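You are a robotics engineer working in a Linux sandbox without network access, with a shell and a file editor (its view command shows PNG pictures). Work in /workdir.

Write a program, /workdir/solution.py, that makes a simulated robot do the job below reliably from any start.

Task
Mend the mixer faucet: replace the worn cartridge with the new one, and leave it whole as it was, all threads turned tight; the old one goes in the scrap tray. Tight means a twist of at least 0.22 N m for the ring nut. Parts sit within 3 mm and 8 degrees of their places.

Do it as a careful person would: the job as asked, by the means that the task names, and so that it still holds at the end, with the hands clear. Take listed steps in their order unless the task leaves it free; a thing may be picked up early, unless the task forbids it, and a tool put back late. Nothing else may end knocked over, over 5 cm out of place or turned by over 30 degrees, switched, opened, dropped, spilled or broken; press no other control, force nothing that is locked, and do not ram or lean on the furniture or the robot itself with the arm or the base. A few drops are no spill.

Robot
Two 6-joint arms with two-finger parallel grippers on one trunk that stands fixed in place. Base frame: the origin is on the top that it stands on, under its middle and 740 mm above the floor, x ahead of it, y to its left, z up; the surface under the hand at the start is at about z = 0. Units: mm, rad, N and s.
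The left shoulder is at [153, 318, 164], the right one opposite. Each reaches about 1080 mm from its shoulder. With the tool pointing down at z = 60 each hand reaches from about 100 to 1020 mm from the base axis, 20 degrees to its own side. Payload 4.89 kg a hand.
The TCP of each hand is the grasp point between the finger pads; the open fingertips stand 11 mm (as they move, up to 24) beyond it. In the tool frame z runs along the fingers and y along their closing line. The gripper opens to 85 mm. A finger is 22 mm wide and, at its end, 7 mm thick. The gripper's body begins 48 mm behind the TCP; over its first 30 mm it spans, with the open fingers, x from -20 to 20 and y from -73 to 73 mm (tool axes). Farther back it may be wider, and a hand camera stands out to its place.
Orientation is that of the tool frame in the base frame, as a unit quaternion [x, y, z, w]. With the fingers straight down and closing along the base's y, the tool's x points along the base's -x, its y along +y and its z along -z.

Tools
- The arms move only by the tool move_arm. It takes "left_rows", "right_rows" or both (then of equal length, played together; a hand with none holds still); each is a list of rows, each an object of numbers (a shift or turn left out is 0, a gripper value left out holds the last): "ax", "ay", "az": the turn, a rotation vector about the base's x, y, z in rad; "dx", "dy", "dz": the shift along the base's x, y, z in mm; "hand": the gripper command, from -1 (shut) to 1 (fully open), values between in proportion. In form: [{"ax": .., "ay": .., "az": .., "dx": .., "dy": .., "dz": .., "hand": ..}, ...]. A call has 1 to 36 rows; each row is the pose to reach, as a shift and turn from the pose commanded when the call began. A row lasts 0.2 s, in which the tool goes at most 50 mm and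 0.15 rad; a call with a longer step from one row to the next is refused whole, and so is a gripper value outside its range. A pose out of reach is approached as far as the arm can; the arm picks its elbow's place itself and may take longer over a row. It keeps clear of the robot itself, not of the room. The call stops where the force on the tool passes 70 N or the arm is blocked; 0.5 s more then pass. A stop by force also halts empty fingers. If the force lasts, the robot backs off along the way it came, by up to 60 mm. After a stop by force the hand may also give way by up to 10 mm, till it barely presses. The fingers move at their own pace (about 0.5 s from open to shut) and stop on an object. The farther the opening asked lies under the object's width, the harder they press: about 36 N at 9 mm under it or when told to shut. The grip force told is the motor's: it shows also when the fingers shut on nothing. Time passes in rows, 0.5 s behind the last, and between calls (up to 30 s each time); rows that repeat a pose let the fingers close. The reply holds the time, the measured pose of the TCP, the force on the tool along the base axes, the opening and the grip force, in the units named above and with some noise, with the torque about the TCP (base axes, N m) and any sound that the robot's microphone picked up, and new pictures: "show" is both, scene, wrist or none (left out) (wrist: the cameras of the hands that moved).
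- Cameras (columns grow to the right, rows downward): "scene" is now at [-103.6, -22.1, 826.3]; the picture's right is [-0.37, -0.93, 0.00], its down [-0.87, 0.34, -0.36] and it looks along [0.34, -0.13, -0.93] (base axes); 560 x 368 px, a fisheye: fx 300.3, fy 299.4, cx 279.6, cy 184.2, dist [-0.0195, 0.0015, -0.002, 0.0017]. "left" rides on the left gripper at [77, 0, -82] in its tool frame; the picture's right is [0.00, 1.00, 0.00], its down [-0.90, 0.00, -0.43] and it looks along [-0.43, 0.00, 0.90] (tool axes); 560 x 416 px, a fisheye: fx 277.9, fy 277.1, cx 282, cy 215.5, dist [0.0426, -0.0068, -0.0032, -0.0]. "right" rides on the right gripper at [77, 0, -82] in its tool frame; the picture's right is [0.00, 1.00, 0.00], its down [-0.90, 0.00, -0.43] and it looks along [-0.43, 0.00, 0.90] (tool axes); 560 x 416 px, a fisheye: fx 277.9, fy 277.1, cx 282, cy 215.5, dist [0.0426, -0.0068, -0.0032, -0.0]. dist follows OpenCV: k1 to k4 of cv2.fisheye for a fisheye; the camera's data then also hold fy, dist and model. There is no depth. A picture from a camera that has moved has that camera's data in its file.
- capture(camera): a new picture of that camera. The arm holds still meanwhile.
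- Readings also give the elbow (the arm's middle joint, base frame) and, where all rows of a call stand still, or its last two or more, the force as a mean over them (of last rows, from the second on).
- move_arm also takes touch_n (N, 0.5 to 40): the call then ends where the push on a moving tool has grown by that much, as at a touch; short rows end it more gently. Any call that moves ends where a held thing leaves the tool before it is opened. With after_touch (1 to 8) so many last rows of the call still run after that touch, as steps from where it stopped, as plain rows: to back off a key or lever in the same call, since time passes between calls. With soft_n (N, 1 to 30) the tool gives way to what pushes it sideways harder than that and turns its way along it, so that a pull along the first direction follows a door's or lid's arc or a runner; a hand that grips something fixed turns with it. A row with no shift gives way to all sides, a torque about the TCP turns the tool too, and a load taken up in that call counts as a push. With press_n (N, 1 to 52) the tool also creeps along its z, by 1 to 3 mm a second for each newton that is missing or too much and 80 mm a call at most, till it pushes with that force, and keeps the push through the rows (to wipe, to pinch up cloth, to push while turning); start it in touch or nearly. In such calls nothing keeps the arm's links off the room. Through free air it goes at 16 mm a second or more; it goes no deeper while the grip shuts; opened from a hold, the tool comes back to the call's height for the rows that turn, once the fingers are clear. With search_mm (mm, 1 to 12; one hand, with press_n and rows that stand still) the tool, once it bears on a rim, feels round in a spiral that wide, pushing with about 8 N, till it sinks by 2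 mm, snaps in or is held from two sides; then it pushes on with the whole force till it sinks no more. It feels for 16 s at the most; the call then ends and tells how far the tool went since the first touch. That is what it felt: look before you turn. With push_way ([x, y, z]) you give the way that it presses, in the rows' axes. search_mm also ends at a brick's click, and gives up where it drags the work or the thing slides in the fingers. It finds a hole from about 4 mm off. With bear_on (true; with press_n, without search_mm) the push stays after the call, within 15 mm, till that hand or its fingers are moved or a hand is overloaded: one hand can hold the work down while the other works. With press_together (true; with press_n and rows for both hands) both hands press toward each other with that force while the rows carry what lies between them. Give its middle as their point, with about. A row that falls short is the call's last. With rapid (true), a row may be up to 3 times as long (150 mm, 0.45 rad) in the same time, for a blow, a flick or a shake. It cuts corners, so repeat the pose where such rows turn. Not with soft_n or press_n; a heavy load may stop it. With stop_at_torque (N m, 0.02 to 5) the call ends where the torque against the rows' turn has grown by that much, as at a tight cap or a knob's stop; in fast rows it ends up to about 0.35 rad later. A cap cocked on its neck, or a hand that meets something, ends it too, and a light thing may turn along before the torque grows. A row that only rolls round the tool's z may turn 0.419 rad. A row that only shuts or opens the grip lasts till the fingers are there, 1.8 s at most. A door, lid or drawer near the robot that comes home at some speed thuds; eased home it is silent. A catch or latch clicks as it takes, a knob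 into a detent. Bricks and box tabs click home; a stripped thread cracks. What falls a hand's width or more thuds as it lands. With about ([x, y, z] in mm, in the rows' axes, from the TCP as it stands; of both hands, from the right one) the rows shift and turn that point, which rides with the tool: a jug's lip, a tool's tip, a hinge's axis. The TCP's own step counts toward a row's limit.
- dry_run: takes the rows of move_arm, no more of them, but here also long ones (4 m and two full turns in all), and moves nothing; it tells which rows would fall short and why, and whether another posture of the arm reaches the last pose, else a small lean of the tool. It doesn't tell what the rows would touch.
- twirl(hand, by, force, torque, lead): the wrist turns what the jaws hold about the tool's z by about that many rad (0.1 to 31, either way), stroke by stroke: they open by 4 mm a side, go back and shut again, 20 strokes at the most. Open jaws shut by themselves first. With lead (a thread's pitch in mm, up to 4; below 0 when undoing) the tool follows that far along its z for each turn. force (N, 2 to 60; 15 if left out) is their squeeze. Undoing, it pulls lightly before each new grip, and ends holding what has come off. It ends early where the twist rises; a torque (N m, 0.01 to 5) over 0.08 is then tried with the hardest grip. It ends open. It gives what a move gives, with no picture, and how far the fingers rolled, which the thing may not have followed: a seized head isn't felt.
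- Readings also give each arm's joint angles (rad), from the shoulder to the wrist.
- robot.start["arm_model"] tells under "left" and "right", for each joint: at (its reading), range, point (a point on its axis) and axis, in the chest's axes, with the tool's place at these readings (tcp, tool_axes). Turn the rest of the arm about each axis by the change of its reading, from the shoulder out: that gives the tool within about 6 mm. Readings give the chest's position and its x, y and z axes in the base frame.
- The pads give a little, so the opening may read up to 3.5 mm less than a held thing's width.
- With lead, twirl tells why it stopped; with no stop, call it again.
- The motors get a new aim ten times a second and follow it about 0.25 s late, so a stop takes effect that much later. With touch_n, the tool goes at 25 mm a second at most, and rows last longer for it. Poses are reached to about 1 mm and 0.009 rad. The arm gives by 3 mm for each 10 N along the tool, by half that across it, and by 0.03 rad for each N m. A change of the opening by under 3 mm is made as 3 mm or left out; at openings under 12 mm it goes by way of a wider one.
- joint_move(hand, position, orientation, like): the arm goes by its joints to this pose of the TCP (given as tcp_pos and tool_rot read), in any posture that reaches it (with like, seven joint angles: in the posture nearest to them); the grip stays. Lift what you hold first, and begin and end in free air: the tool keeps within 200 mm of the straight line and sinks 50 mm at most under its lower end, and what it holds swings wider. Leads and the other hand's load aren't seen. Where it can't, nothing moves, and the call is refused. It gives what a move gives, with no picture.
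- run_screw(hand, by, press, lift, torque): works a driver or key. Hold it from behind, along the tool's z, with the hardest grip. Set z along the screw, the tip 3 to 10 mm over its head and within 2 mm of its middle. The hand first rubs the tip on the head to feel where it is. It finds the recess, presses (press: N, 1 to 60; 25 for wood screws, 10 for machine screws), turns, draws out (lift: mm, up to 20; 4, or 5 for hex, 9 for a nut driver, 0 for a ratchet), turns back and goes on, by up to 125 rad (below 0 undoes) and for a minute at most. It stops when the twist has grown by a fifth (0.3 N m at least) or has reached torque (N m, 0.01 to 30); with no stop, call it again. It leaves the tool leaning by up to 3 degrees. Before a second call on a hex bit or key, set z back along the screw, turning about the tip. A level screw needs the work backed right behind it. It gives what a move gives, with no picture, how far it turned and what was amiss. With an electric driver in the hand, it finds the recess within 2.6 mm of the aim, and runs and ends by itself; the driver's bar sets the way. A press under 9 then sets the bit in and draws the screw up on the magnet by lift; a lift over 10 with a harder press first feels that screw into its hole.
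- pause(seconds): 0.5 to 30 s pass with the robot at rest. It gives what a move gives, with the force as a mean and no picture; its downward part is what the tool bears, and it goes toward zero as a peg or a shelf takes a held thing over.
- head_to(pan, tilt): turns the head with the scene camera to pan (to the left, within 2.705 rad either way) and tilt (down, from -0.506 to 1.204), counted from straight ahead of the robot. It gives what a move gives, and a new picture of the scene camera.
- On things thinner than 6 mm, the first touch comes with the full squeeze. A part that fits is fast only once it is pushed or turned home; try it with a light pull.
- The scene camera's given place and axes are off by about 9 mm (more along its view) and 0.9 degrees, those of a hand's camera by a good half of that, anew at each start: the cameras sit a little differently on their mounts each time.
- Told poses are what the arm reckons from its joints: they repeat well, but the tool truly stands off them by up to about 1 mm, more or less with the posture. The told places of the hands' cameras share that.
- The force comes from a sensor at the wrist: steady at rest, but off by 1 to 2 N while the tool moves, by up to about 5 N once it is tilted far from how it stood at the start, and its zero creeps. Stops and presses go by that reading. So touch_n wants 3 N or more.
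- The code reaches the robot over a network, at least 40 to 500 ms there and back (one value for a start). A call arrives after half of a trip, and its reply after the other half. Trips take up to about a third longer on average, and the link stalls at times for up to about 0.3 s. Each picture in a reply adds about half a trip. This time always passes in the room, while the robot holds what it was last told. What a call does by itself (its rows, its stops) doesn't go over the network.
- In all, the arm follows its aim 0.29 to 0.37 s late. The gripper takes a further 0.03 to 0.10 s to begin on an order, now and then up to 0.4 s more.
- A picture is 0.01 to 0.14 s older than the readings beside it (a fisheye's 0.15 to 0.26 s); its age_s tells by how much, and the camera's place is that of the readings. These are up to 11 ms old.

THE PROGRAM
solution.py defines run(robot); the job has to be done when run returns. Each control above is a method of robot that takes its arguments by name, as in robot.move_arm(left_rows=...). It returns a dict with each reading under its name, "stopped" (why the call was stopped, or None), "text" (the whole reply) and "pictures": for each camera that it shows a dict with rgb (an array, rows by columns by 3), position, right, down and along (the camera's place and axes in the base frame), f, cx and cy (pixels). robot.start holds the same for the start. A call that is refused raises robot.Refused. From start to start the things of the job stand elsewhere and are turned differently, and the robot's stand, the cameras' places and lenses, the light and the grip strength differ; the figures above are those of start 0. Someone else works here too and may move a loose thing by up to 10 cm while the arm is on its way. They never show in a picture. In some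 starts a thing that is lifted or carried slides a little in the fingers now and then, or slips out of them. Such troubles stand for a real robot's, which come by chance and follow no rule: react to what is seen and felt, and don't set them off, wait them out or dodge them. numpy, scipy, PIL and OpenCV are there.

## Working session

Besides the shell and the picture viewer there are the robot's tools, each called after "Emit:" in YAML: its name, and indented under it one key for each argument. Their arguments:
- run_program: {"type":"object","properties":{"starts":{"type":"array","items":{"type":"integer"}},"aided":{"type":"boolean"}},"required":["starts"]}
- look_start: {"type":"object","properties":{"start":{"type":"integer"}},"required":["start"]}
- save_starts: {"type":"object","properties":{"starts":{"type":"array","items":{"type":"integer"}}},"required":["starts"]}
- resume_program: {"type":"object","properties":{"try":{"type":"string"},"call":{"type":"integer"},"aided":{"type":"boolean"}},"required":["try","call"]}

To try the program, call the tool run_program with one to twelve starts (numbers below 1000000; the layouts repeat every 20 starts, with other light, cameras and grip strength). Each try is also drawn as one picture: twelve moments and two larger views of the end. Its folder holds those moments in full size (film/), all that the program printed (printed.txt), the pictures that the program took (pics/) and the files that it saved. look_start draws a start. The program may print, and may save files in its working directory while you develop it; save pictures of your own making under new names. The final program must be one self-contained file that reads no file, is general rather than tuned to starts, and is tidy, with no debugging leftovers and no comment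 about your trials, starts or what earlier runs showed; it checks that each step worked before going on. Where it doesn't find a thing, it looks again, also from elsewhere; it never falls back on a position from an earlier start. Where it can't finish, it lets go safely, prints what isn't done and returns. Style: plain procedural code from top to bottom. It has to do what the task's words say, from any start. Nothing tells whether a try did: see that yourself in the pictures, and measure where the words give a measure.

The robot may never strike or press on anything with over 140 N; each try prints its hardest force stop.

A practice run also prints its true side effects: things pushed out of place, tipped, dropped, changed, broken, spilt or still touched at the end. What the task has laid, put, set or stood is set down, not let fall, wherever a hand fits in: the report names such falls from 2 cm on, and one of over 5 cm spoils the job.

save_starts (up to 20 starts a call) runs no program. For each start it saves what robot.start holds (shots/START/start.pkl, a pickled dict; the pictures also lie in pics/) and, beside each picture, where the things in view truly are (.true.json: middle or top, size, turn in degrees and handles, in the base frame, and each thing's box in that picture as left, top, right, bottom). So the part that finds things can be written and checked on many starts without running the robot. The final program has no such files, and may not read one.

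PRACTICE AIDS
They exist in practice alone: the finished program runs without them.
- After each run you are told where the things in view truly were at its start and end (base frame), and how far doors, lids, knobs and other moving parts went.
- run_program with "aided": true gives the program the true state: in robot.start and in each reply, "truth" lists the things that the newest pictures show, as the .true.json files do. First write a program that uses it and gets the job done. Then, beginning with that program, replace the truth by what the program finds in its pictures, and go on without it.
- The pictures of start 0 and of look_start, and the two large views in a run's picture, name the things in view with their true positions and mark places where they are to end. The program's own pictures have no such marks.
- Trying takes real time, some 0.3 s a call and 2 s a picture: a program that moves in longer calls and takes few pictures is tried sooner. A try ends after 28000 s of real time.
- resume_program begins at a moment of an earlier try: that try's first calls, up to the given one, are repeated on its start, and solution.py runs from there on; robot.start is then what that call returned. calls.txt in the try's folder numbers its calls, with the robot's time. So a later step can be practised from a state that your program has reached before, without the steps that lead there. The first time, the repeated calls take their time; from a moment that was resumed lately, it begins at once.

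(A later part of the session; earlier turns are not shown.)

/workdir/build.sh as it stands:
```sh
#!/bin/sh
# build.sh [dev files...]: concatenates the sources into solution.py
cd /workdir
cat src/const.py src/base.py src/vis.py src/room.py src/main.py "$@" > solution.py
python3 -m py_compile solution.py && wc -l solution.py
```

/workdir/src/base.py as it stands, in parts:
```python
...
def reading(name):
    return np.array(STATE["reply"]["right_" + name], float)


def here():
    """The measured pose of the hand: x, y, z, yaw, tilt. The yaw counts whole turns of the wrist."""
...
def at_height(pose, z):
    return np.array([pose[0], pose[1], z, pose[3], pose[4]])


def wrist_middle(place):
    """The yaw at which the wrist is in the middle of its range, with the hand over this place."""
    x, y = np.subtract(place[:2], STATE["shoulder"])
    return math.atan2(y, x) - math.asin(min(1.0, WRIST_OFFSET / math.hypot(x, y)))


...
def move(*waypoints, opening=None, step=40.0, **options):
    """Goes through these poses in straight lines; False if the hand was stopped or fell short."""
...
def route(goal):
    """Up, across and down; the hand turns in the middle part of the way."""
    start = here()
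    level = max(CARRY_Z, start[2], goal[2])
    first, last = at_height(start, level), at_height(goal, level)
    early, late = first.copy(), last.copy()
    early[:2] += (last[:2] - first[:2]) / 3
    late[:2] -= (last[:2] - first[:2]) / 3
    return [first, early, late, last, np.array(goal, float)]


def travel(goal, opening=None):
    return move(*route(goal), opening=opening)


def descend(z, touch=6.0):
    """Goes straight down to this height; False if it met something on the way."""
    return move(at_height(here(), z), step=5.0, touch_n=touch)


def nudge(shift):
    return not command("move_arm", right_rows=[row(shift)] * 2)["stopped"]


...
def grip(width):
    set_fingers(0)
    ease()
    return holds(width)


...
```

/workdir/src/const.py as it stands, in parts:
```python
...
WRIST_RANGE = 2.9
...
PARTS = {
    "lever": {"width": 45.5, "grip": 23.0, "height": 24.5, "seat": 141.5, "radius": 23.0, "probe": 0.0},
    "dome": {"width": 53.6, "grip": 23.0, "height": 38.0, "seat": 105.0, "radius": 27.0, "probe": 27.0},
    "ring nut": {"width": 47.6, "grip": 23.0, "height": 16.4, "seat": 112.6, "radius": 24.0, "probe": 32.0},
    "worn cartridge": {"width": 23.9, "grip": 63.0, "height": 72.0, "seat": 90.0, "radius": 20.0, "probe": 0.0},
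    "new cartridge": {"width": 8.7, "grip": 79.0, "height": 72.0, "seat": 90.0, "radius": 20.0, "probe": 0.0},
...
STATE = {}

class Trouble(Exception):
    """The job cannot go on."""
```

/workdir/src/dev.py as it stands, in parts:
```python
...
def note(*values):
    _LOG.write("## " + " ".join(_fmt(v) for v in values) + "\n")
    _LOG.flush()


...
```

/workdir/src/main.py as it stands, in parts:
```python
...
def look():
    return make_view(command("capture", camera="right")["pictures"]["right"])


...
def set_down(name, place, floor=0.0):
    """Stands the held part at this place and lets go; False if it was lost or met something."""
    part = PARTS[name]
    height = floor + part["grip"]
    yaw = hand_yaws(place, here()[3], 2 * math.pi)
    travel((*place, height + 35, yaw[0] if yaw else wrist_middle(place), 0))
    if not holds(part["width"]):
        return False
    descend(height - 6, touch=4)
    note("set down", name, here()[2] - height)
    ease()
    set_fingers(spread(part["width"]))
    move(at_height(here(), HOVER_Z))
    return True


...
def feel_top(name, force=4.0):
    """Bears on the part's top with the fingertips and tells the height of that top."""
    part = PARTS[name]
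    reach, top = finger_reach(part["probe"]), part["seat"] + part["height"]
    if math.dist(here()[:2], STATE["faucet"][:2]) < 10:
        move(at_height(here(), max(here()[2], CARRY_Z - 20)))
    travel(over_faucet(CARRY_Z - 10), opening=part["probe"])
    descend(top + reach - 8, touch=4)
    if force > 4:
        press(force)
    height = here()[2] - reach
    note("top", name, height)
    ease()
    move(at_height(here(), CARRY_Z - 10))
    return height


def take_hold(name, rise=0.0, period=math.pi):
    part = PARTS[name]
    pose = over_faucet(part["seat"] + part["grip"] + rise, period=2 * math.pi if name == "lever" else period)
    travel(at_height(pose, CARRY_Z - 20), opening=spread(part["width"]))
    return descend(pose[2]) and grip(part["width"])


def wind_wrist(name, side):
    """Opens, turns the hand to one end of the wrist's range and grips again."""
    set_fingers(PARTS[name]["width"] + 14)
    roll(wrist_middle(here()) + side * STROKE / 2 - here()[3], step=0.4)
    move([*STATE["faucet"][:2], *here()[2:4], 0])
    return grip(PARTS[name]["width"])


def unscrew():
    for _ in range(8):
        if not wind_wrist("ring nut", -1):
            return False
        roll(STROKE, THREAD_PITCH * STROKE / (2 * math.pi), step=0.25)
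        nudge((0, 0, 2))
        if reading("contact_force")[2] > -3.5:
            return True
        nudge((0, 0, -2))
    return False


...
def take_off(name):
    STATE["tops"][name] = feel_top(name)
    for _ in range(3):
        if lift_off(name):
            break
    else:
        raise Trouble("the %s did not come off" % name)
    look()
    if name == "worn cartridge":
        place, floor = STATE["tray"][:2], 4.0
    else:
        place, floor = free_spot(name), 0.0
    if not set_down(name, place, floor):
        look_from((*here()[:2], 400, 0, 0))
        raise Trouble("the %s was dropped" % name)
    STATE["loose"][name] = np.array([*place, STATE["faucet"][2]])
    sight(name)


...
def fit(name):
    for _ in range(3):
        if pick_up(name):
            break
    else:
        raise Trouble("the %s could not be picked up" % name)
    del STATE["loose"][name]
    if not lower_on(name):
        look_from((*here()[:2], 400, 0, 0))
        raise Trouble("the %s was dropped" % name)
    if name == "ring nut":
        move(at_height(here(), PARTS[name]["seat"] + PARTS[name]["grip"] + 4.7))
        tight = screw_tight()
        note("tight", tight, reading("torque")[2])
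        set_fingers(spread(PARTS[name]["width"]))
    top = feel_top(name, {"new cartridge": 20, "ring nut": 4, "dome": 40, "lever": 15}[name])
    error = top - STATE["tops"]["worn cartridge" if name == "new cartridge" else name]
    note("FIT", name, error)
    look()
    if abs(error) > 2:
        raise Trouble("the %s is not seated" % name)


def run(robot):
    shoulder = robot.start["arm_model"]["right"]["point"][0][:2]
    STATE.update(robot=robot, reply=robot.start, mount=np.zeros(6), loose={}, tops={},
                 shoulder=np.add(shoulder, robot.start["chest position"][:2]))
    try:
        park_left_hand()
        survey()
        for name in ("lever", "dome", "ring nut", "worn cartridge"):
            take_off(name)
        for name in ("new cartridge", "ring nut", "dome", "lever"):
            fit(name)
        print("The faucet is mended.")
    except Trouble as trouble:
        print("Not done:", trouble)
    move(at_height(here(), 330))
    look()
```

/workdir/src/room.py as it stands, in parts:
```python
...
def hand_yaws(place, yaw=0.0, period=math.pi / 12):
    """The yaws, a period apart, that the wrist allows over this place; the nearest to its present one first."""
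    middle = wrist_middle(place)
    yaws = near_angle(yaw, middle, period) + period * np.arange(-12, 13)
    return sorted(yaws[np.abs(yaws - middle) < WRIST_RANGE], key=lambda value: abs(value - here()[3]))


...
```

```bash
cd /workdir && cut -c1-250 runs/014_start13/log.txt | tail -75; grep '##' runs/014_start13/log.txt
```

```text
71 lift_off>take_hold>travel>move t=151.5 [219.1, 30.4, 211.3] y180.2 t0.2 F[-0.1, 0.1, 0.1] Tz0.04 op69.6 
72 lift_off>take_hold>descend>move t=155.7 [218.5, 31.0, 134.6] y180.2 t0.2 F[0.1, 0.1, 0.4] Tz0.03 op69.6 
73 lift_off>take_hold>grip>set_fingers t=157.8 [218.5, 29.9, 135.1] y180.2 t0.2 F[0.4, -3.4, 0.8] Tz0.02 op47.6 
74 take_hold>grip>ease>nudge t=159.0 [218.5, 29.9, 135.1] y180.2 t0.2 F[0.5, -3.2, 0.6] Tz0.02 op47.6 
75 lift_off>unscrew>wind_wrist>set_fingers t=160.3 [218.5, 29.9, 135.0] y180.2 t0.2 F[0.3, 0.3, 0.0] Tz0.02 op61.6 
76 lift_off>unscrew>wind_wrist>roll t=163.5 [219.1, 30.5, 134.8] y-94.1 t0.2 F[-0.1, 0.0, -0.4] Tz0.01 op61.6 
77 lift_off>unscrew>wind_wrist>move t=164.8 [219.0, 30.8, 135.6] y-94.0 t-0.3 F[-0.3, 0.0, 0.2] Tz0.00 op61.6 
78 unscrew>wind_wrist>grip>set_fingers t=166.6 [219.8, 30.6, 136.0] y-94.0 t-0.3 F[2.6, -0.3, 2.3] Tz0.02 op47.2 
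79 wind_wrist>grip>ease>nudge t=167.9 [219.8, 30.6, 136.0] y-94.0 t-0.3 F[3.0, 0.2, -0.1] Tz0.02 op47.2 
80 take_off>lift_off>unscrew>roll t=172.9 [220.4, 30.4, 137.0] y204.2 t-0.3 F[3.7, -0.1, -0.3] Tz-0.06 op47.2 
81 take_off>lift_off>unscrew>nudge t=174.1 [220.4, 30.4, 137.0] y204.4 t-0.3 F[4.3, 1.6, -5.6] Tz-0.04 op47.2 
82 take_off>lift_off>unscrew>nudge t=175.4 [220.4, 30.4, 137.0] y204.4 t-0.2 F[3.9, 0.0, -0.5] Tz-0.03 op47.2 
83 lift_off>unscrew>wind_wrist>set_fingers t=176.6 [219.2, 30.3, 136.9] y203.9 t-0.2 F[0.2, -0.4, 0.2] Tz-0.01 op61.6 
84 lift_off>unscrew>wind_wrist>roll t=180.1 [219.2, 30.5, 136.6] y-93.9 t-0.2 F[-0.3, 0.8, -0.2] Tz0.00 op61.6 
85 lift_off>unscrew>wind_wrist>move t=181.3 [218.1, 31.3, 136.6] y-93.8 t0.2 F[-0.1, 0.3, 0.1] Tz0.01 op61.6 
86 unscrew>wind_wrist>grip>set_fingers t=183.2 [219.7, 31.3, 137.2] y-93.8 t0.2 F[2.9, 0.4, -0.2] Tz0.00 op47.6 
87 take_off>lift_off>unscrew>roll t=188.3 [220.6, 30.5, 138.0] y204.6 t0.3 F[7.0, 0.2, -0.9] Tz0.01 op47.6 
88 take_off>lift_off>unscrew>nudge t=189.5 [220.4, 30.6, 139.4] y204.6 t0.3 F[7.4, 0.3, -2.1] Tz0.02 op47.6 
89 take_off>lift_off>move t=192.3 [218.3, 31.2, 165.3] y204.3 t-0.1 F[0.1, -0.4, -1.1] Tz-0.01 op47.6 
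90 take_off>lift_off>move t=194.2 [218.2, 30.7, 229.9] y204.2 t0.1 F[0.1, -0.2, -1.4] Tz0.01 op47.6 
91 take_off>look newcart [101.0, 96.0, 36.0] -119.0/0; faucleve [435.0, -180.0, 13.0] -90.0/0; ringnut [217.0, 31.0, 218.0] 24.0/1; faucdome [391.0, -290.0, 19.0] -90.0/0; worncart [220.0, 30.0, 128.0] -89.0/1; scratray [250.0, -170.0, 11.0] -90.0/0
92 take_off>set_down>travel>move t=201.3 [369.8, -135.5, 229.8] y5.2 t0.1 F[0.2, 0.6, -1.1] Tz0.00 op47.6 
93 take_off>set_down>travel>move t=208.4 [509.6, -289.9, 58.2] y-155.9 t-0.2 F[-0.1, 0.0, -0.8] Tz0.03 op47.6 
94 take_off>set_down>descend>move t=211.1 [509.9, -290.0, 21.8] y-155.9 t-0.2 F[0.3, 0.3, 1.4] Tz0.02 op47.6 ["stopped in row 10 (right hand): the force on the tool changed by as much as was asked; the commanded pose now lies on the row's line, as fa
## set down ring nut -1.20
95 take_off>set_down>set_fingers t=212.3 [509.8, -290.0, 21.8] y-155.9 t-0.2 F[0.0, 0.5, 0.4] Tz0.01 op69.6 
96 take_off>set_down>move t=214.0 [509.6, -289.9, 120.6] y-155.9 t-0.1 F[-0.2, -0.4, -0.4] Tz-0.01 op69.6 
97 take_off>sight>look newcart [101.0, 96.0, 36.0] -119.0/0; faucleve [435.0, -180.0, 13.0] -90.0/0; ringnut [509.0, -291.0, 8.0] 24.0/0; faucdome [391.0, -290.0, 19.0] -90.0/0; scratray [250.0, -170.0, 11.0] -90.0/0
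## sight ring nut [509.00 -291.00 1.99]
98 take_off>feel_top>travel>move t=222.0 [218.7, 30.7, 219.0] y0.1 t-0.0 F[0.6, -0.6, 0.2] Tz0.01 op0.0 
99 take_off>feel_top>descend>move t=224.6 [219.1, 31.0, 188.1] y0.1 t-0.1 F[0.7, 0.5, 1.2] Tz0.02 op0.0 ["stopped in row 9 (right hand): the force on the tool changed by as much as was asked; the commanded pose now lies on the row's line, as far alon
## top worn cartridge 163.93
100 take_off>feel_top>move t=225.9 [218.9, 30.5, 220.0] y0.0 t-0.0 F[0.5, 0.5, -1.0] Tz-0.02 op0.0 
101 lift_off>take_hold>travel>move t=227.4 [218.9, 30.8, 209.8] y-0.0 t-0.1 F[0.4, 0.1, 0.5] Tz0.00 op46.4 
102 lift_off>take_hold>descend>move t=230.8 [218.5, 31.3, 153.0] y-0.0 t-0.1 F[0.0, 0.2, 0.7] Tz0.01 op46.4 
103 lift_off>take_hold>grip>set_fingers t=232.1 [218.5, 30.9, 152.9] y-0.0 t-0.1 F[0.5, -1.4, 1.9] Tz-0.04 op24.0 
104 take_off>lift_off>move t=234.9 [218.5, 31.0, 178.5] y0.0 t-0.2 F[1.5, 0.1, -14.1] Tz-0.01 op24.0 
105 take_off>lift_off>move t=236.5 [218.8, 30.9, 230.1] y0.0 t-0.2 F[-0.1, 0.1, -1.1] Tz0.00 op24.0 
106 take_off>look newcart [101.0, 96.0, 36.0] -119.0/0; faucleve [435.0, -180.0, 13.0] -90.0/0; ringnut [509.0, -291.0, 8.0] 24.0/0; faucdome [391.0, -290.0, 19.0] -90.0/0; worncart [220.0, 31.0, 205.0] -89.0/1; scratray [250.0, -170.0, 11.0] -90.0/0
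107 take_off>set_down>travel>move t=239.9 [248.8, -166.9, 101.3] y0.1 t-0.1 F[0.9, 0.1, 0.5] Tz0.01 op24.0 
108 take_off>set_down>descend>move t=242.7 [248.8, -166.8, 65.0] y0.1 t-0.1 F[0.6, 0.0, 1.3] Tz0.01 op24.0 ["stopped in row 10 (right hand): the force on the tool changed by as much as was asked; the commanded pose now lies on the row's line, as far 
## set down worn cartridge -2.00
109 take_off>set_down>set_fingers t=243.9 [248.8, -166.8, 64.9] y0.1 t-0.1 F[0.4, 0.1, 0.7] Tz0.03 op46.4 
110 take_off>set_down>move t=245.4 [248.7, -166.9, 120.1] y0.1 t-0.1 F[-0.1, 0.0, -0.4] Tz0.01 op46.4 
111 take_off>sight>look newcart [101.0, 96.0, 36.0] -119.0/0; faucleve [435.0, -180.0, 13.0] -90.0/0; faucdome [391.0, -290.0, 19.0] -90.0/0; worncart [250.0, -167.0, 40.0] -89.0/0; scratray [250.0, -170.0, 11.0] -90.0/0
## sight worn cartridge [250.00 -167.00 0.02]
112 fit>pick_up>best_pose>reachable every row is in reach
113 fit>pick_up>travel>move t=250.1 [101.0, 95.9, 119.7] y-29.1 t0.0 F[0.1, -0.2, 1.1] Tz0.01 op30.4 
114 fit>pick_up>sight>look newcart [101.0, 96.0, 36.0] -119.0/0; faucleve [435.0, -180.0, 13.0] -90.0/0; faucdome [391.0, -290.0, 19.0] -90.0/0; worncart [250.0, -167.0, 40.0] -89.0/0; scratray [250.0, -170.0, 11.0] -90.0/0
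## sight new cartridge [101.00 96.00 -0.51]
115 fit>pick_up>move t=251.6 [100.9, 95.7, 110.2] y-29.1 t0.1 F[0.5, -0.5, 1.2] Tz-0.01 op30.4 
116 fit>pick_up>descend>move t=254.0 [100.9, 96.0, 78.8] y-29.1 t0.2 F[0.1, 0.0, 1.3] Tz0.02 op30.4 
117 fit>pick_up>set_fingers t=255.3 [100.8, 96.0, 79.0] y-29.1 t0.2 F[0.0, -0.1, 1.6] Tz0.00 op8.8 
118 fit>pick_up>move t=256.7 [101.7, 96.1, 120.4] y-29.1 t-0.0 F[-0.3, -0.1, -0.1] Tz0.00 op8.8 
119 fit>lower_on>travel>move t=260.1 [218.7, 30.9, 215.4] y0.2 t-0.2 F[-0.4, 0.2, 0.4] Tz0.00 op8.8 
120 fit>lower_on>look newcart [219.0, 31.0, 173.0] -90.0/0; faucleve [435.0, -180.0, 13.0] -90.0/0; ringnut [509.0, -291.0, 8.0] 24.0/0; faucdome [391.0, -290.0, 19.0] -90.0/0; worncart [250.0, -167.0, 40.0] -89.0/0; scratray [250.0, -170.0, 11.0] -9
121 fit>lower_on>descend>move t=262.2 [219.2, 30.4, 198.7] y0.2 t-0.3 F[1.3, -0.7, -5.0] Tz0.02 op8.8 ["stopped in row 5 (right hand): the force on the tool changed by as much as was asked; the commanded pose now lies on the row's line, as far along 
## touch new cartridge 29.70
122 fit>lower_on>press t=268.5 [220.2, 29.4, 168.9] y0.3 t0.6 F[-0.2, 0.8, 1.5] Tz-0.04 op8.8 ['the right tool went since the first touch: [1.2, -1.2, -28.9]', 'stopped in row 10 (right hand): it sank and bears again, or is held from two sides; the c
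## search new cartridge -0.10
123 fit>lower_on>press t=271.3 [220.1, 29.5, 168.8] y0.3 t0.3 F[-1.4, 1.4, 13.1] Tz-0.02 op8.8 
## press new cartridge -0.20
124 fit>lower_on>ease>nudge t=272.6 [220.0, 29.6, 168.8] y0.3 t0.3 F[2.0, -0.3, 5.7] Tz0.00 op8.8 
125 fit>lower_on>set_fingers t=274.2 [219.9, 29.6, 168.7] y0.3 t0.3 F[0.2, 0.7, 1.1] Tz0.01 op30.8 
126 fit>feel_top>move t=275.7 [219.1, 29.1, 208.8] y0.3 t0.8 F[0.3, 0.2, 0.0] Tz-0.02 op30.8 
127 fit>feel_top>travel>move t=277.3 [218.9, 30.3, 219.4] y-0.1 t-0.2 F[-0.1, 0.5, 1.4] Tz-0.01 op0.0 
128 fit>feel_top>descend>move t=280.0 [219.2, 31.5, 185.5] y-0.1 t-0.1 F[0.4, 0.6, 2.1] Tz0.01 op0.0 ["stopped in row 10 (right hand): the force on the tool changed by as much as was asked; the commanded pose now lies on the row's line, as far along 
129 fit>feel_top>press t=282.9 [219.2, 31.5, 185.4] y-0.1 t-0.2 F[-2.4, -3.6, 21.4] Tz0.01 op0.0 
## top new cartridge 161.23
130 fit>feel_top>ease>nudge t=284.1 [219.2, 31.1, 185.5] y-0.1 t-0.1 F[0.2, 2.2, 4.2] Tz0.01 op0.0 
131 fit>feel_top>move t=285.4 [218.8, 30.6, 219.2] y-0.1 t-0.2 F[0.4, 0.4, 0.2] Tz-0.01 op0.0 
## FIT new cartridge -2.70
132 fit>look newcart [220.0, 30.0, 126.0] -90.0/0; faucleve [435.0, -180.0, 13.0] -90.0/0; ringnut [509.0, -291.0, 8.0] 24.0/0; faucdome [391.0, -290.0, 19.0] -90.0/0; worncart [250.0, -167.0, 40.0] -89.0/0; scratray [250.0, -170.0, 11.0] -90.0/0
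133 move t=287.3 [218.7, 30.4, 330.0] y-0.1 t-0.2 F[0.1, -0.4, 0.2] Tz0.03 op0.0 
134 look newcart [220.0, 30.0, 126.0] -90.0/0; faucleve [435.0, -180.0, 13.0] -90.0/0; ringnut [509.0, -291.0, 8.0] 24.0/0; faucdome [391.0, -290.0, 19.0] -90.0/0; worncart [250.0, -167.0, 40.0] -89.0/0; scratray [250.0, -170.0, 11.0] -90.0/0
## faucet [218.67 30.76 0.00] 0.09 [-2.01 -2.83 5.69 -0.01 -0.00 -0.00]
## top lever 170.33
## set down lever -0.60
## sight lever [472.50 -180.00 0.00]
## top dome 143.10
## set down dome -0.20
## sight dome [391.00 -290.00 0.00]
## top ring nut 129.80
## set down ring nut -1.20
## sight ring nut [509.00 -291.00 1.99]
## top worn cartridge 163.93
## set down worn cartridge -2.00
## sight worn cartridge [250.00 -167.00 0.02]
## sight new cartridge [101.00 96.00 -0.51]
## touch new cartridge 29.70
## search new cartridge -0.10
## press new cartridge -0.20
## top new cartridge 161.23
## FIT new cartridge -2.70
```

```bash
cd /workdir && python3 - <<'E'
import re
def sub(f,a,b,n=1):
    s=open(f).read(); assert a in s,(f,a); open(f,'w').write(s.replace(a,b) if n==0 else s.replace(a,b,n))
sub('src/base.py','''    late[:2] -= (last[:2] - first[:2]) / 3
''','''    late[:2] -= (last[:2] - first[:2]) / 3
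    for pose in (early, late):
        pose[3] = np.clip(pose[3], wrist_middle(pose) - WRIST_RANGE, wrist_middle(pose) + WRIST_RANGE)
''')
sub('src/base.py','''    return move(*route(goal), opening=opening)
''','''    if not move(*route(goal), opening=opening):
        raise Mishap("the hand was stopped on its way")
''')
sub('src/const.py','''class Trouble(Exception):
    """The job cannot go on."""
''','''class Mishap(Exception):
    """A step did not work."""
Trouble = Mishap
''')
sub('src/const.py','"height": 24.5','"height": 28.5')
sub('src/room.py','''    return sorted(yaws[np.abs(yaws - middle) < WRIST_RANGE], key''','''    limit = min(WRIST_RANGE, 2.0 + period / 2)
    return sorted(yaws[np.abs(yaws - middle) < limit], key''')
sub('src/main.py','''    yaw = hand_yaws(place, here()[3], 2 * math.pi)
    travel((*place, height + 35, yaw[0] if yaw else wrist_middle(place), 0))
''','''    yaw = hand_yaws(place, STATE["faucet"][2], 2 * math.pi if name == "lever" else math.pi / 12)[0]
    travel((*place, height + 35, yaw, 0))
''')
sub('src/main.py','''    return descend(pose[2]) and grip(part["width"])
''','''    return descend(pose[2]) and grip_fixed(name)
''')
sub('src/main.py','''    return grip(PARTS[name]["width"])
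''','''    return grip_fixed(name)
''')
sub('src/main.py','''def take_hold(''','''def grip_fixed(name):
    """Grips a part on the faucet. The jaws draw the hand onto the axis, which tells its place along their line."""
    if not grip(PARTS[name]["width"]):
        return False
    if name in ("dome", "ring nut"):
        line = np.array([-math.sin(here()[3]), math.cos(here()[3])])
        STATE["faucet"][:2] += line * np.clip(line @ (here()[:2] - STATE["faucet"][:2]), -2, 2)
        note("axis", STATE["faucet"])
    return True


def take_hold(''')
sub('src/main.py','''        nudge((0, 0, 2))
        if reading("contact_force")[2] > -3.5:
            return True
        nudge((0, 0, -2))
''','''        height = here()[2]
        nudge((0, 0, 3.5))
        if here()[2] > height + 1.5:
            return True
        nudge((0, 0, -3.5))
''')
sub('src/main.py','''    STATE["tops"][name] = feel_top(name)
''','')
sub('src/main.py','''top - STATE["tops"]["worn cartridge" if name == "new cartridge" else name]''','''top - PARTS[name]["seat"] - PARTS[name]["height"]''')
sub('src/main.py','''    except Trouble as trouble:
        print("Not done:", trouble)
    move(at_height(here(), 330))
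''','''    except Trouble as trouble:
        print("Not done:", trouble)
        note("NOT DONE", trouble)
        look()
        move(at_height(here(), max(here()[2], 230)), opening=85)
        look()
    move(at_height(here(), 400))
''')
E
./build.sh src/dev.py
```

```text
800 solution.py
```

Emit:
run_program:
  starts: [0,1,2,3,6,7,8,9,10,11,12,14]
  aided: true

```text
start 0: the program ran to its end; ended at 28 s after 15 calls; force stops 0; side effects: none; picture: runs/015_start0/film.png
truly, at the start (base frame, mm): new cartridge middle [98.0, 8.0, 36.0], turned -36.0 degrees; faucet lever middle [232.0, 180.0, 156.0], turned -90.0 degrees; faucet dome middle [270.0, 180.0, 124.0], turned -90.0 degrees; scrap top [300.0, -20.0, 4.0], turned -90.0 degrees; scrap tray middle [300.0, -20.0, 11.0], turned -90.0 degrees; leaflet middle [556.0, 459.0, 133.0], turned -99.0 degrees
truly, at the end (base frame, mm): new cartridge middle [98.0, 8.0, 36.0], turned -36.0 degrees; faucet lever middle [232.0, 180.0, 156.0], turned -90.0 degrees; faucet dome middle [270.0, 180.0, 124.0], turned -90.0 degrees; scrap top [300.0, -20.0, 4.0], turned -90.0 degrees; scrap tray middle [300.0, -20.0, 11.0], turned -90.0 degrees; leaflet middle [556.0, 459.0, 133.0], turned -99.0 degrees
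Not done: the hand was stopped on its way

start 1: the program ran to its end; ended at 468 s after 212 calls; force stops 1, the hardest at 70 N; side effects: none; picture: runs/015_start1/film.png
truly, at the start (base frame, mm): new cartridge middle [95.0, -2.0, 36.0], turned -102.0 degrees; faucet lever middle [332.0, 130.0, 156.0], turned -90.0 degrees; faucet dome middle [370.0, 130.0, 124.0], turned -90.0 degrees; scrap top [400.0, -70.0, 4.0], turned -90.0 degrees; leaflet middle [662.0, 187.0, 133.0], turned -97.0 degrees; scrap tray middle [400.0, -70.0, 11.0], turned -90.0 degrees
truly, at the end (base frame, mm): faucet lever middle [332.0, 130.0, 156.0], turned -90.0 degrees; faucet dome middle [370.0, 130.0, 124.0], turned -89.0 degrees; worn cartridge middle [399.0, -70.0, 40.0], turned -120.0 degrees; scrap top [400.0, -70.0, 4.0], turned -90.0 degrees; leaflet middle [662.0, 187.0, 133.0], turned -97.0 degrees; scrap tray middle [400.0, -70.0, 11.0], turned -90.0 degrees
The faucet is mended.

start 2: the program ran to its end; ended at 289 s after 140 calls; force stops 0; side effects: none; picture: runs/015_start2/film.png
truly, at the start (base frame, mm): new cartridge middle [84.0, -15.0, 36.0], turned 176.0 degrees; faucet lever middle [232.0, 80.0, 156.0], turned -90.0 degrees; faucet dome middle [270.0, 80.0, 124.0], turned -90.0 degrees; scrap top [300.0, -120.0, 4.0], turned -90.0 degrees; leaflet middle [487.0, 216.0, 133.0], turned -70.0 degrees; scrap tray middle [300.0, -120.0, 11.0], turned -90.0 degrees
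truly, at the end (base frame, mm): 
Not done: the hand was stopped on its way

start 3: the program ran to its end; ended at 419 s after 206 calls; force stops 1, the hardest at 70 N; side effects: none; picture: runs/015_start3/film.png
truly, at the start (base frame, mm): new cartridge middle [107.0, -103.0, 36.0], turned 100.0 degrees; faucet lever middle [332.0, 80.0, 156.0], turned -90.0 degrees; faucet dome middle [370.0, 80.0, 124.0], turned -90.0 degrees; scrap top [226.0, 47.0, 4.0], turned -97.0 degrees; leaflet middle [656.0, 310.0, 133.0], turned -86.0 degrees
truly, at the end (base frame, mm): new cartridge middle [370.0, 80.0, 126.0], turned 90.0 degrees; faucet lever middle [332.0, 80.0, 156.0], turned -90.0 degrees; faucet dome middle [370.0, 80.0, 124.0], turned -91.0 degrees; worn cartridge middle [228.0, 47.0, 40.0], turned -105.0 degrees; scrap top [226.0, 47.0, 4.0], turned -97.0 degrees; scrap tray middle [226.0, 47.0, 11.0], turned -97.0 degrees
The faucet is mended.

start 6: the program ran to its end; ended at 434 s after 205 calls; force stops 0; side effects: none; picture: runs/015_start6/film.png
truly, at the start (base frame, mm): new cartridge middle [130.0, -90.0, 36.0], turned 171.0 degrees; faucet lever middle [332.0, 80.0, 156.0], turned -90.0 degrees; faucet dome middle [370.0, 80.0, 124.0], turned -90.0 degrees; scrap top [370.0, -124.0, 4.0], turned -102.0 degrees; leaflet middle [581.0, 314.0, 133.0], turned -95.0 degrees; scrap tray middle [370.0, -124.0, 11.0], turned -102.0 degrees
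truly, at the end (base frame, mm): new cartridge middle [370.0, 80.0, 126.0], turned 90.0 degrees; faucet lever middle [332.0, 80.0, 157.0], turned -90.0 degrees; faucet dome middle [370.0, 80.0, 124.0], turned -90.0 degrees; worn cartridge middle [369.0, -125.0, 40.0], turned -134.0 degrees; scrap top [370.0, -124.0, 4.0], turned -102.0 degrees; scrap tray middle [370.0, -124.0, 11.0], turned -102.0 degrees; leaflet middle [581.0, 314.0, 133.0], turned -95.0 degrees
The faucet is mended.

start 7: the program ran to its end; ended at 417 s after 212 calls; force stops 0; side effects: none; picture: runs/015_start7/film.png
truly, at the start (base frame, mm): new cartridge middle [87.0, -36.0, 36.0], turned -24.0 degrees; faucet lever middle [232.0, 80.0, 156.0], turned -90.0 degrees; faucet dome middle [270.0, 80.0, 124.0], turned -90.0 degrees; scrap top [278.0, -90.0, 4.0], turned 45.0 degrees; leaflet middle [537.0, 353.0, 133.0], turned -97.0 degrees; scrap tray middle [278.0, -90.0, 11.0], turned 45.0 degrees
truly, at the end (base frame, mm): new cartridge middle [270.0, 80.0, 126.0], turned -90.0 degrees; faucet lever middle [233.0, 80.0, 156.0], turned -90.0 degrees; faucet dome middle [270.0, 80.0, 124.0], turned -89.0 degrees; worn cartridge middle [279.0, -89.0, 40.0], turned -120.0 degrees; scrap top [278.0, -90.0, 4.0], turned 45.0 degrees; scrap tray middle [278.0, -90.0, 11.0], turned 45.0 degrees
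The faucet is mended.

start 8: the program ran to its end; ended at 405 s after 207 calls; force stops 0; side effects: none; picture: runs/015_start8/film.png
truly, at the start (base frame, mm): new cartridge middle [120.0, -95.0, 36.0], turned -176.0 degrees; faucet lever middle [232.0, 130.0, 156.0], turned -90.0 degrees; faucet dome middle [270.0, 130.0, 124.0], turned -90.0 degrees; scrap top [300.0, -70.0, 4.0], turned -90.0 degrees; leaflet middle [549.0, 424.0, 133.0], turned -99.0 degrees; scrap tray middle [300.0, -70.0, 11.0], turned -90.0 degrees
truly, at the end (base frame, mm): new cartridge middle [270.0, 130.0, 126.0], turned 89.0 degrees; faucet lever middle [232.0, 130.0, 156.0], turned -91.0 degrees; faucet dome middle [270.0, 130.0, 124.0], turned -90.0 degrees; worn cartridge middle [300.0, -68.0, 40.0], turned -120.0 degrees; scrap top [300.0, -70.0, 4.0], turned -90.0 degrees; scrap tray middle [300.0, -70.0, 11.0], turned -90.0 degrees
The faucet is mended.

start 9: the program ran to its end; ended at 422 s after 205 calls; force stops 1, the hardest at 70 N; side effects: none; picture: runs/015_start9/film.png
truly, at the start (base frame, mm): new cartridge middle [261.0, -1.0, 36.0], turned 153.0 degrees; faucet lever middle [332.0, 80.0, 156.0], turned -90.0 degrees; faucet dome middle [370.0, 80.0, 124.0], turned -90.0 degrees; scrap top [331.0, -161.0, 4.0], turned 64.0 degrees; leaflet middle [602.0, 161.0, 133.0], turned -89.0 degrees; scrap tray middle [331.0, -161.0, 11.0], turned 64.0 degrees
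truly, at the end (base frame, mm): new cartridge middle [370.0, 80.0, 126.0], turned 90.0 degrees; faucet lever middle [332.0, 80.0, 157.0], turned -90.0 degrees; faucet dome middle [370.0, 80.0, 124.0], turned -90.0 degrees; worn cartridge middle [327.0, -158.0, 40.0], turned -135.0 degrees; scrap top [331.0, -161.0, 4.0], turned 64.0 degrees; leaflet middle [602.0, 161.0, 133.0], turned -89.0 degrees
The faucet is mended.

start 10: the program ran to its end; ended at 397 s after 194 calls; force stops 0; side effects: none; picture: runs/015_start10/film.png
truly, at the start (base frame, mm): new cartridge middle [254.0, -77.0, 36.0], turned 133.0 degrees; faucet lever middle [282.0, 180.0, 156.0], turned -90.0 degrees; faucet dome middle [320.0, 180.0, 124.0], turned -90.0 degrees; scrap top [228.0, 28.0, 4.0], turned -179.0 degrees; leaflet middle [543.0, 437.0, 133.0], turned -71.0 degrees; scrap tray middle [228.0, 28.0, 11.0], turned -179.0 degrees
truly, at the end (base frame, mm): new cartridge middle [320.0, 180.0, 126.0], turned 90.0 degrees; faucet lever middle [448.0, 115.0, 17.0], turned 121.0 degrees; ring nut middle [320.0, 180.0, 121.0], turned -31.0 degrees; faucet dome middle [320.0, 180.0, 124.0], turned -90.0 degrees; worn cartridge middle [227.0, 28.0, 40.0], turned -104.0 degrees; scrap top [228.0, 28.0, 4.0], turned -179.0 degrees; scrap tray middle [228.0, 28.0, 11.0], turned -179.0 degrees
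Not done: the hand was stopped on its way

start 11: the program ran to its end; ended at 475 s after 221 calls; force stops 0; side effects: none; picture: runs/015_start11/film.png
truly, at the start (base frame, mm): new cartridge middle [212.0, -105.0, 36.0], turned -63.0 degrees; faucet lever middle [332.0, 30.0, 156.0], turned -90.0 degrees; faucet dome middle [370.0, 30.0, 124.0], turned -90.0 degrees; scrap top [400.0, -170.0, 4.0], turned -90.0 degrees; leaflet middle [638.0, 85.0, 133.0], turned -96.0 degrees; scrap tray middle [400.0, -170.0, 11.0], turned -90.0 degrees
truly, at the end (base frame, mm): new cartridge middle [370.0, 30.0, 126.0], turned -90.0 degrees; faucet lever middle [332.0, 30.0, 157.0], turned -90.0 degrees; faucet dome middle [370.0, 30.0, 124.0], turned -90.0 degrees; worn cartridge middle [397.0, -168.0, 40.0], turned -135.0 degrees; scrap top [400.0, -170.0, 4.0], turned -90.0 degrees; leaflet middle [638.0, 85.0, 133.0], turned -96.0 degrees; scrap tray middle [400.0, -170.0, 11.0], turned -90.0 degrees
The faucet is mended.

start 12: the program ran to its end; ended at 447 s after 200 calls; force stops 0; side effects: none; picture: runs/015_start12/film.png
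truly, at the start (base frame, mm): new cartridge middle [100.0, 45.0, 36.0], turned 20.0 degrees; faucet lever middle [332.0, 130.0, 156.0], turned -90.0 degrees; faucet dome middle [370.0, 130.0, 124.0], turned -90.0 degrees; scrap top [400.0, -70.0, 4.0], turned -90.0 degrees; leaflet middle [610.0, 324.0, 133.0], turned -95.0 degrees; scrap tray middle [400.0, -70.0, 11.0], turned -90.0 degrees
truly, at the end (base frame, mm): new cartridge middle [370.0, 130.0, 126.0], turned -90.0 degrees; faucet lever middle [332.0, 130.0, 156.0], turned -90.0 degrees; faucet dome middle [370.0, 130.0, 124.0], turned -90.0 degrees; worn cartridge middle [399.0, -71.0, 40.0], turned -120.0 degrees; scrap top [400.0, -70.0, 4.0], turned -90.0 degrees; leaflet middle [610.0, 324.0, 133.0], turned -95.0 degrees; scrap tray middle [400.0, -70.0, 11.0], turned -90.0 degrees
The faucet is mended.

start 14: the program ran to its end; ended at 452 s after 203 calls; force stops 0; side effects: none; picture: runs/015_start14/film.png
truly, at the start (base frame, mm): new cartridge middle [119.0, 11.0, 36.0], turned -53.0 degrees; faucet lever middle [282.0, 180.0, 156.0], turned -90.0 degrees; faucet dome middle [320.0, 180.0, 124.0], turned -90.0 degrees; scrap top [314.0, -26.0, 4.0], turned 13.0 degrees; scrap tray middle [314.0, -26.0, 11.0], turned 13.0 degrees; leaflet middle [597.0, 272.0, 133.0], turned -102.0 degrees
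truly, at the end (base frame, mm): new cartridge middle [320.0, 180.0, 126.0], turned -90.0 degrees; faucet lever middle [282.0, 180.0, 156.0], turned -90.0 degrees; faucet dome middle [320.0, 180.0, 124.0], turned -90.0 degrees; worn cartridge middle [316.0, -26.0, 40.0], turned -119.0 degrees; scrap top [314.0, -26.0, 4.0], turned 13.0 degrees; leaflet middle [597.0, 272.0, 133.0], turned -102.0 degrees; scrap tray middle [314.0, -26.0, 11.0], turned 13.0 degrees
The faucet is mended.
```

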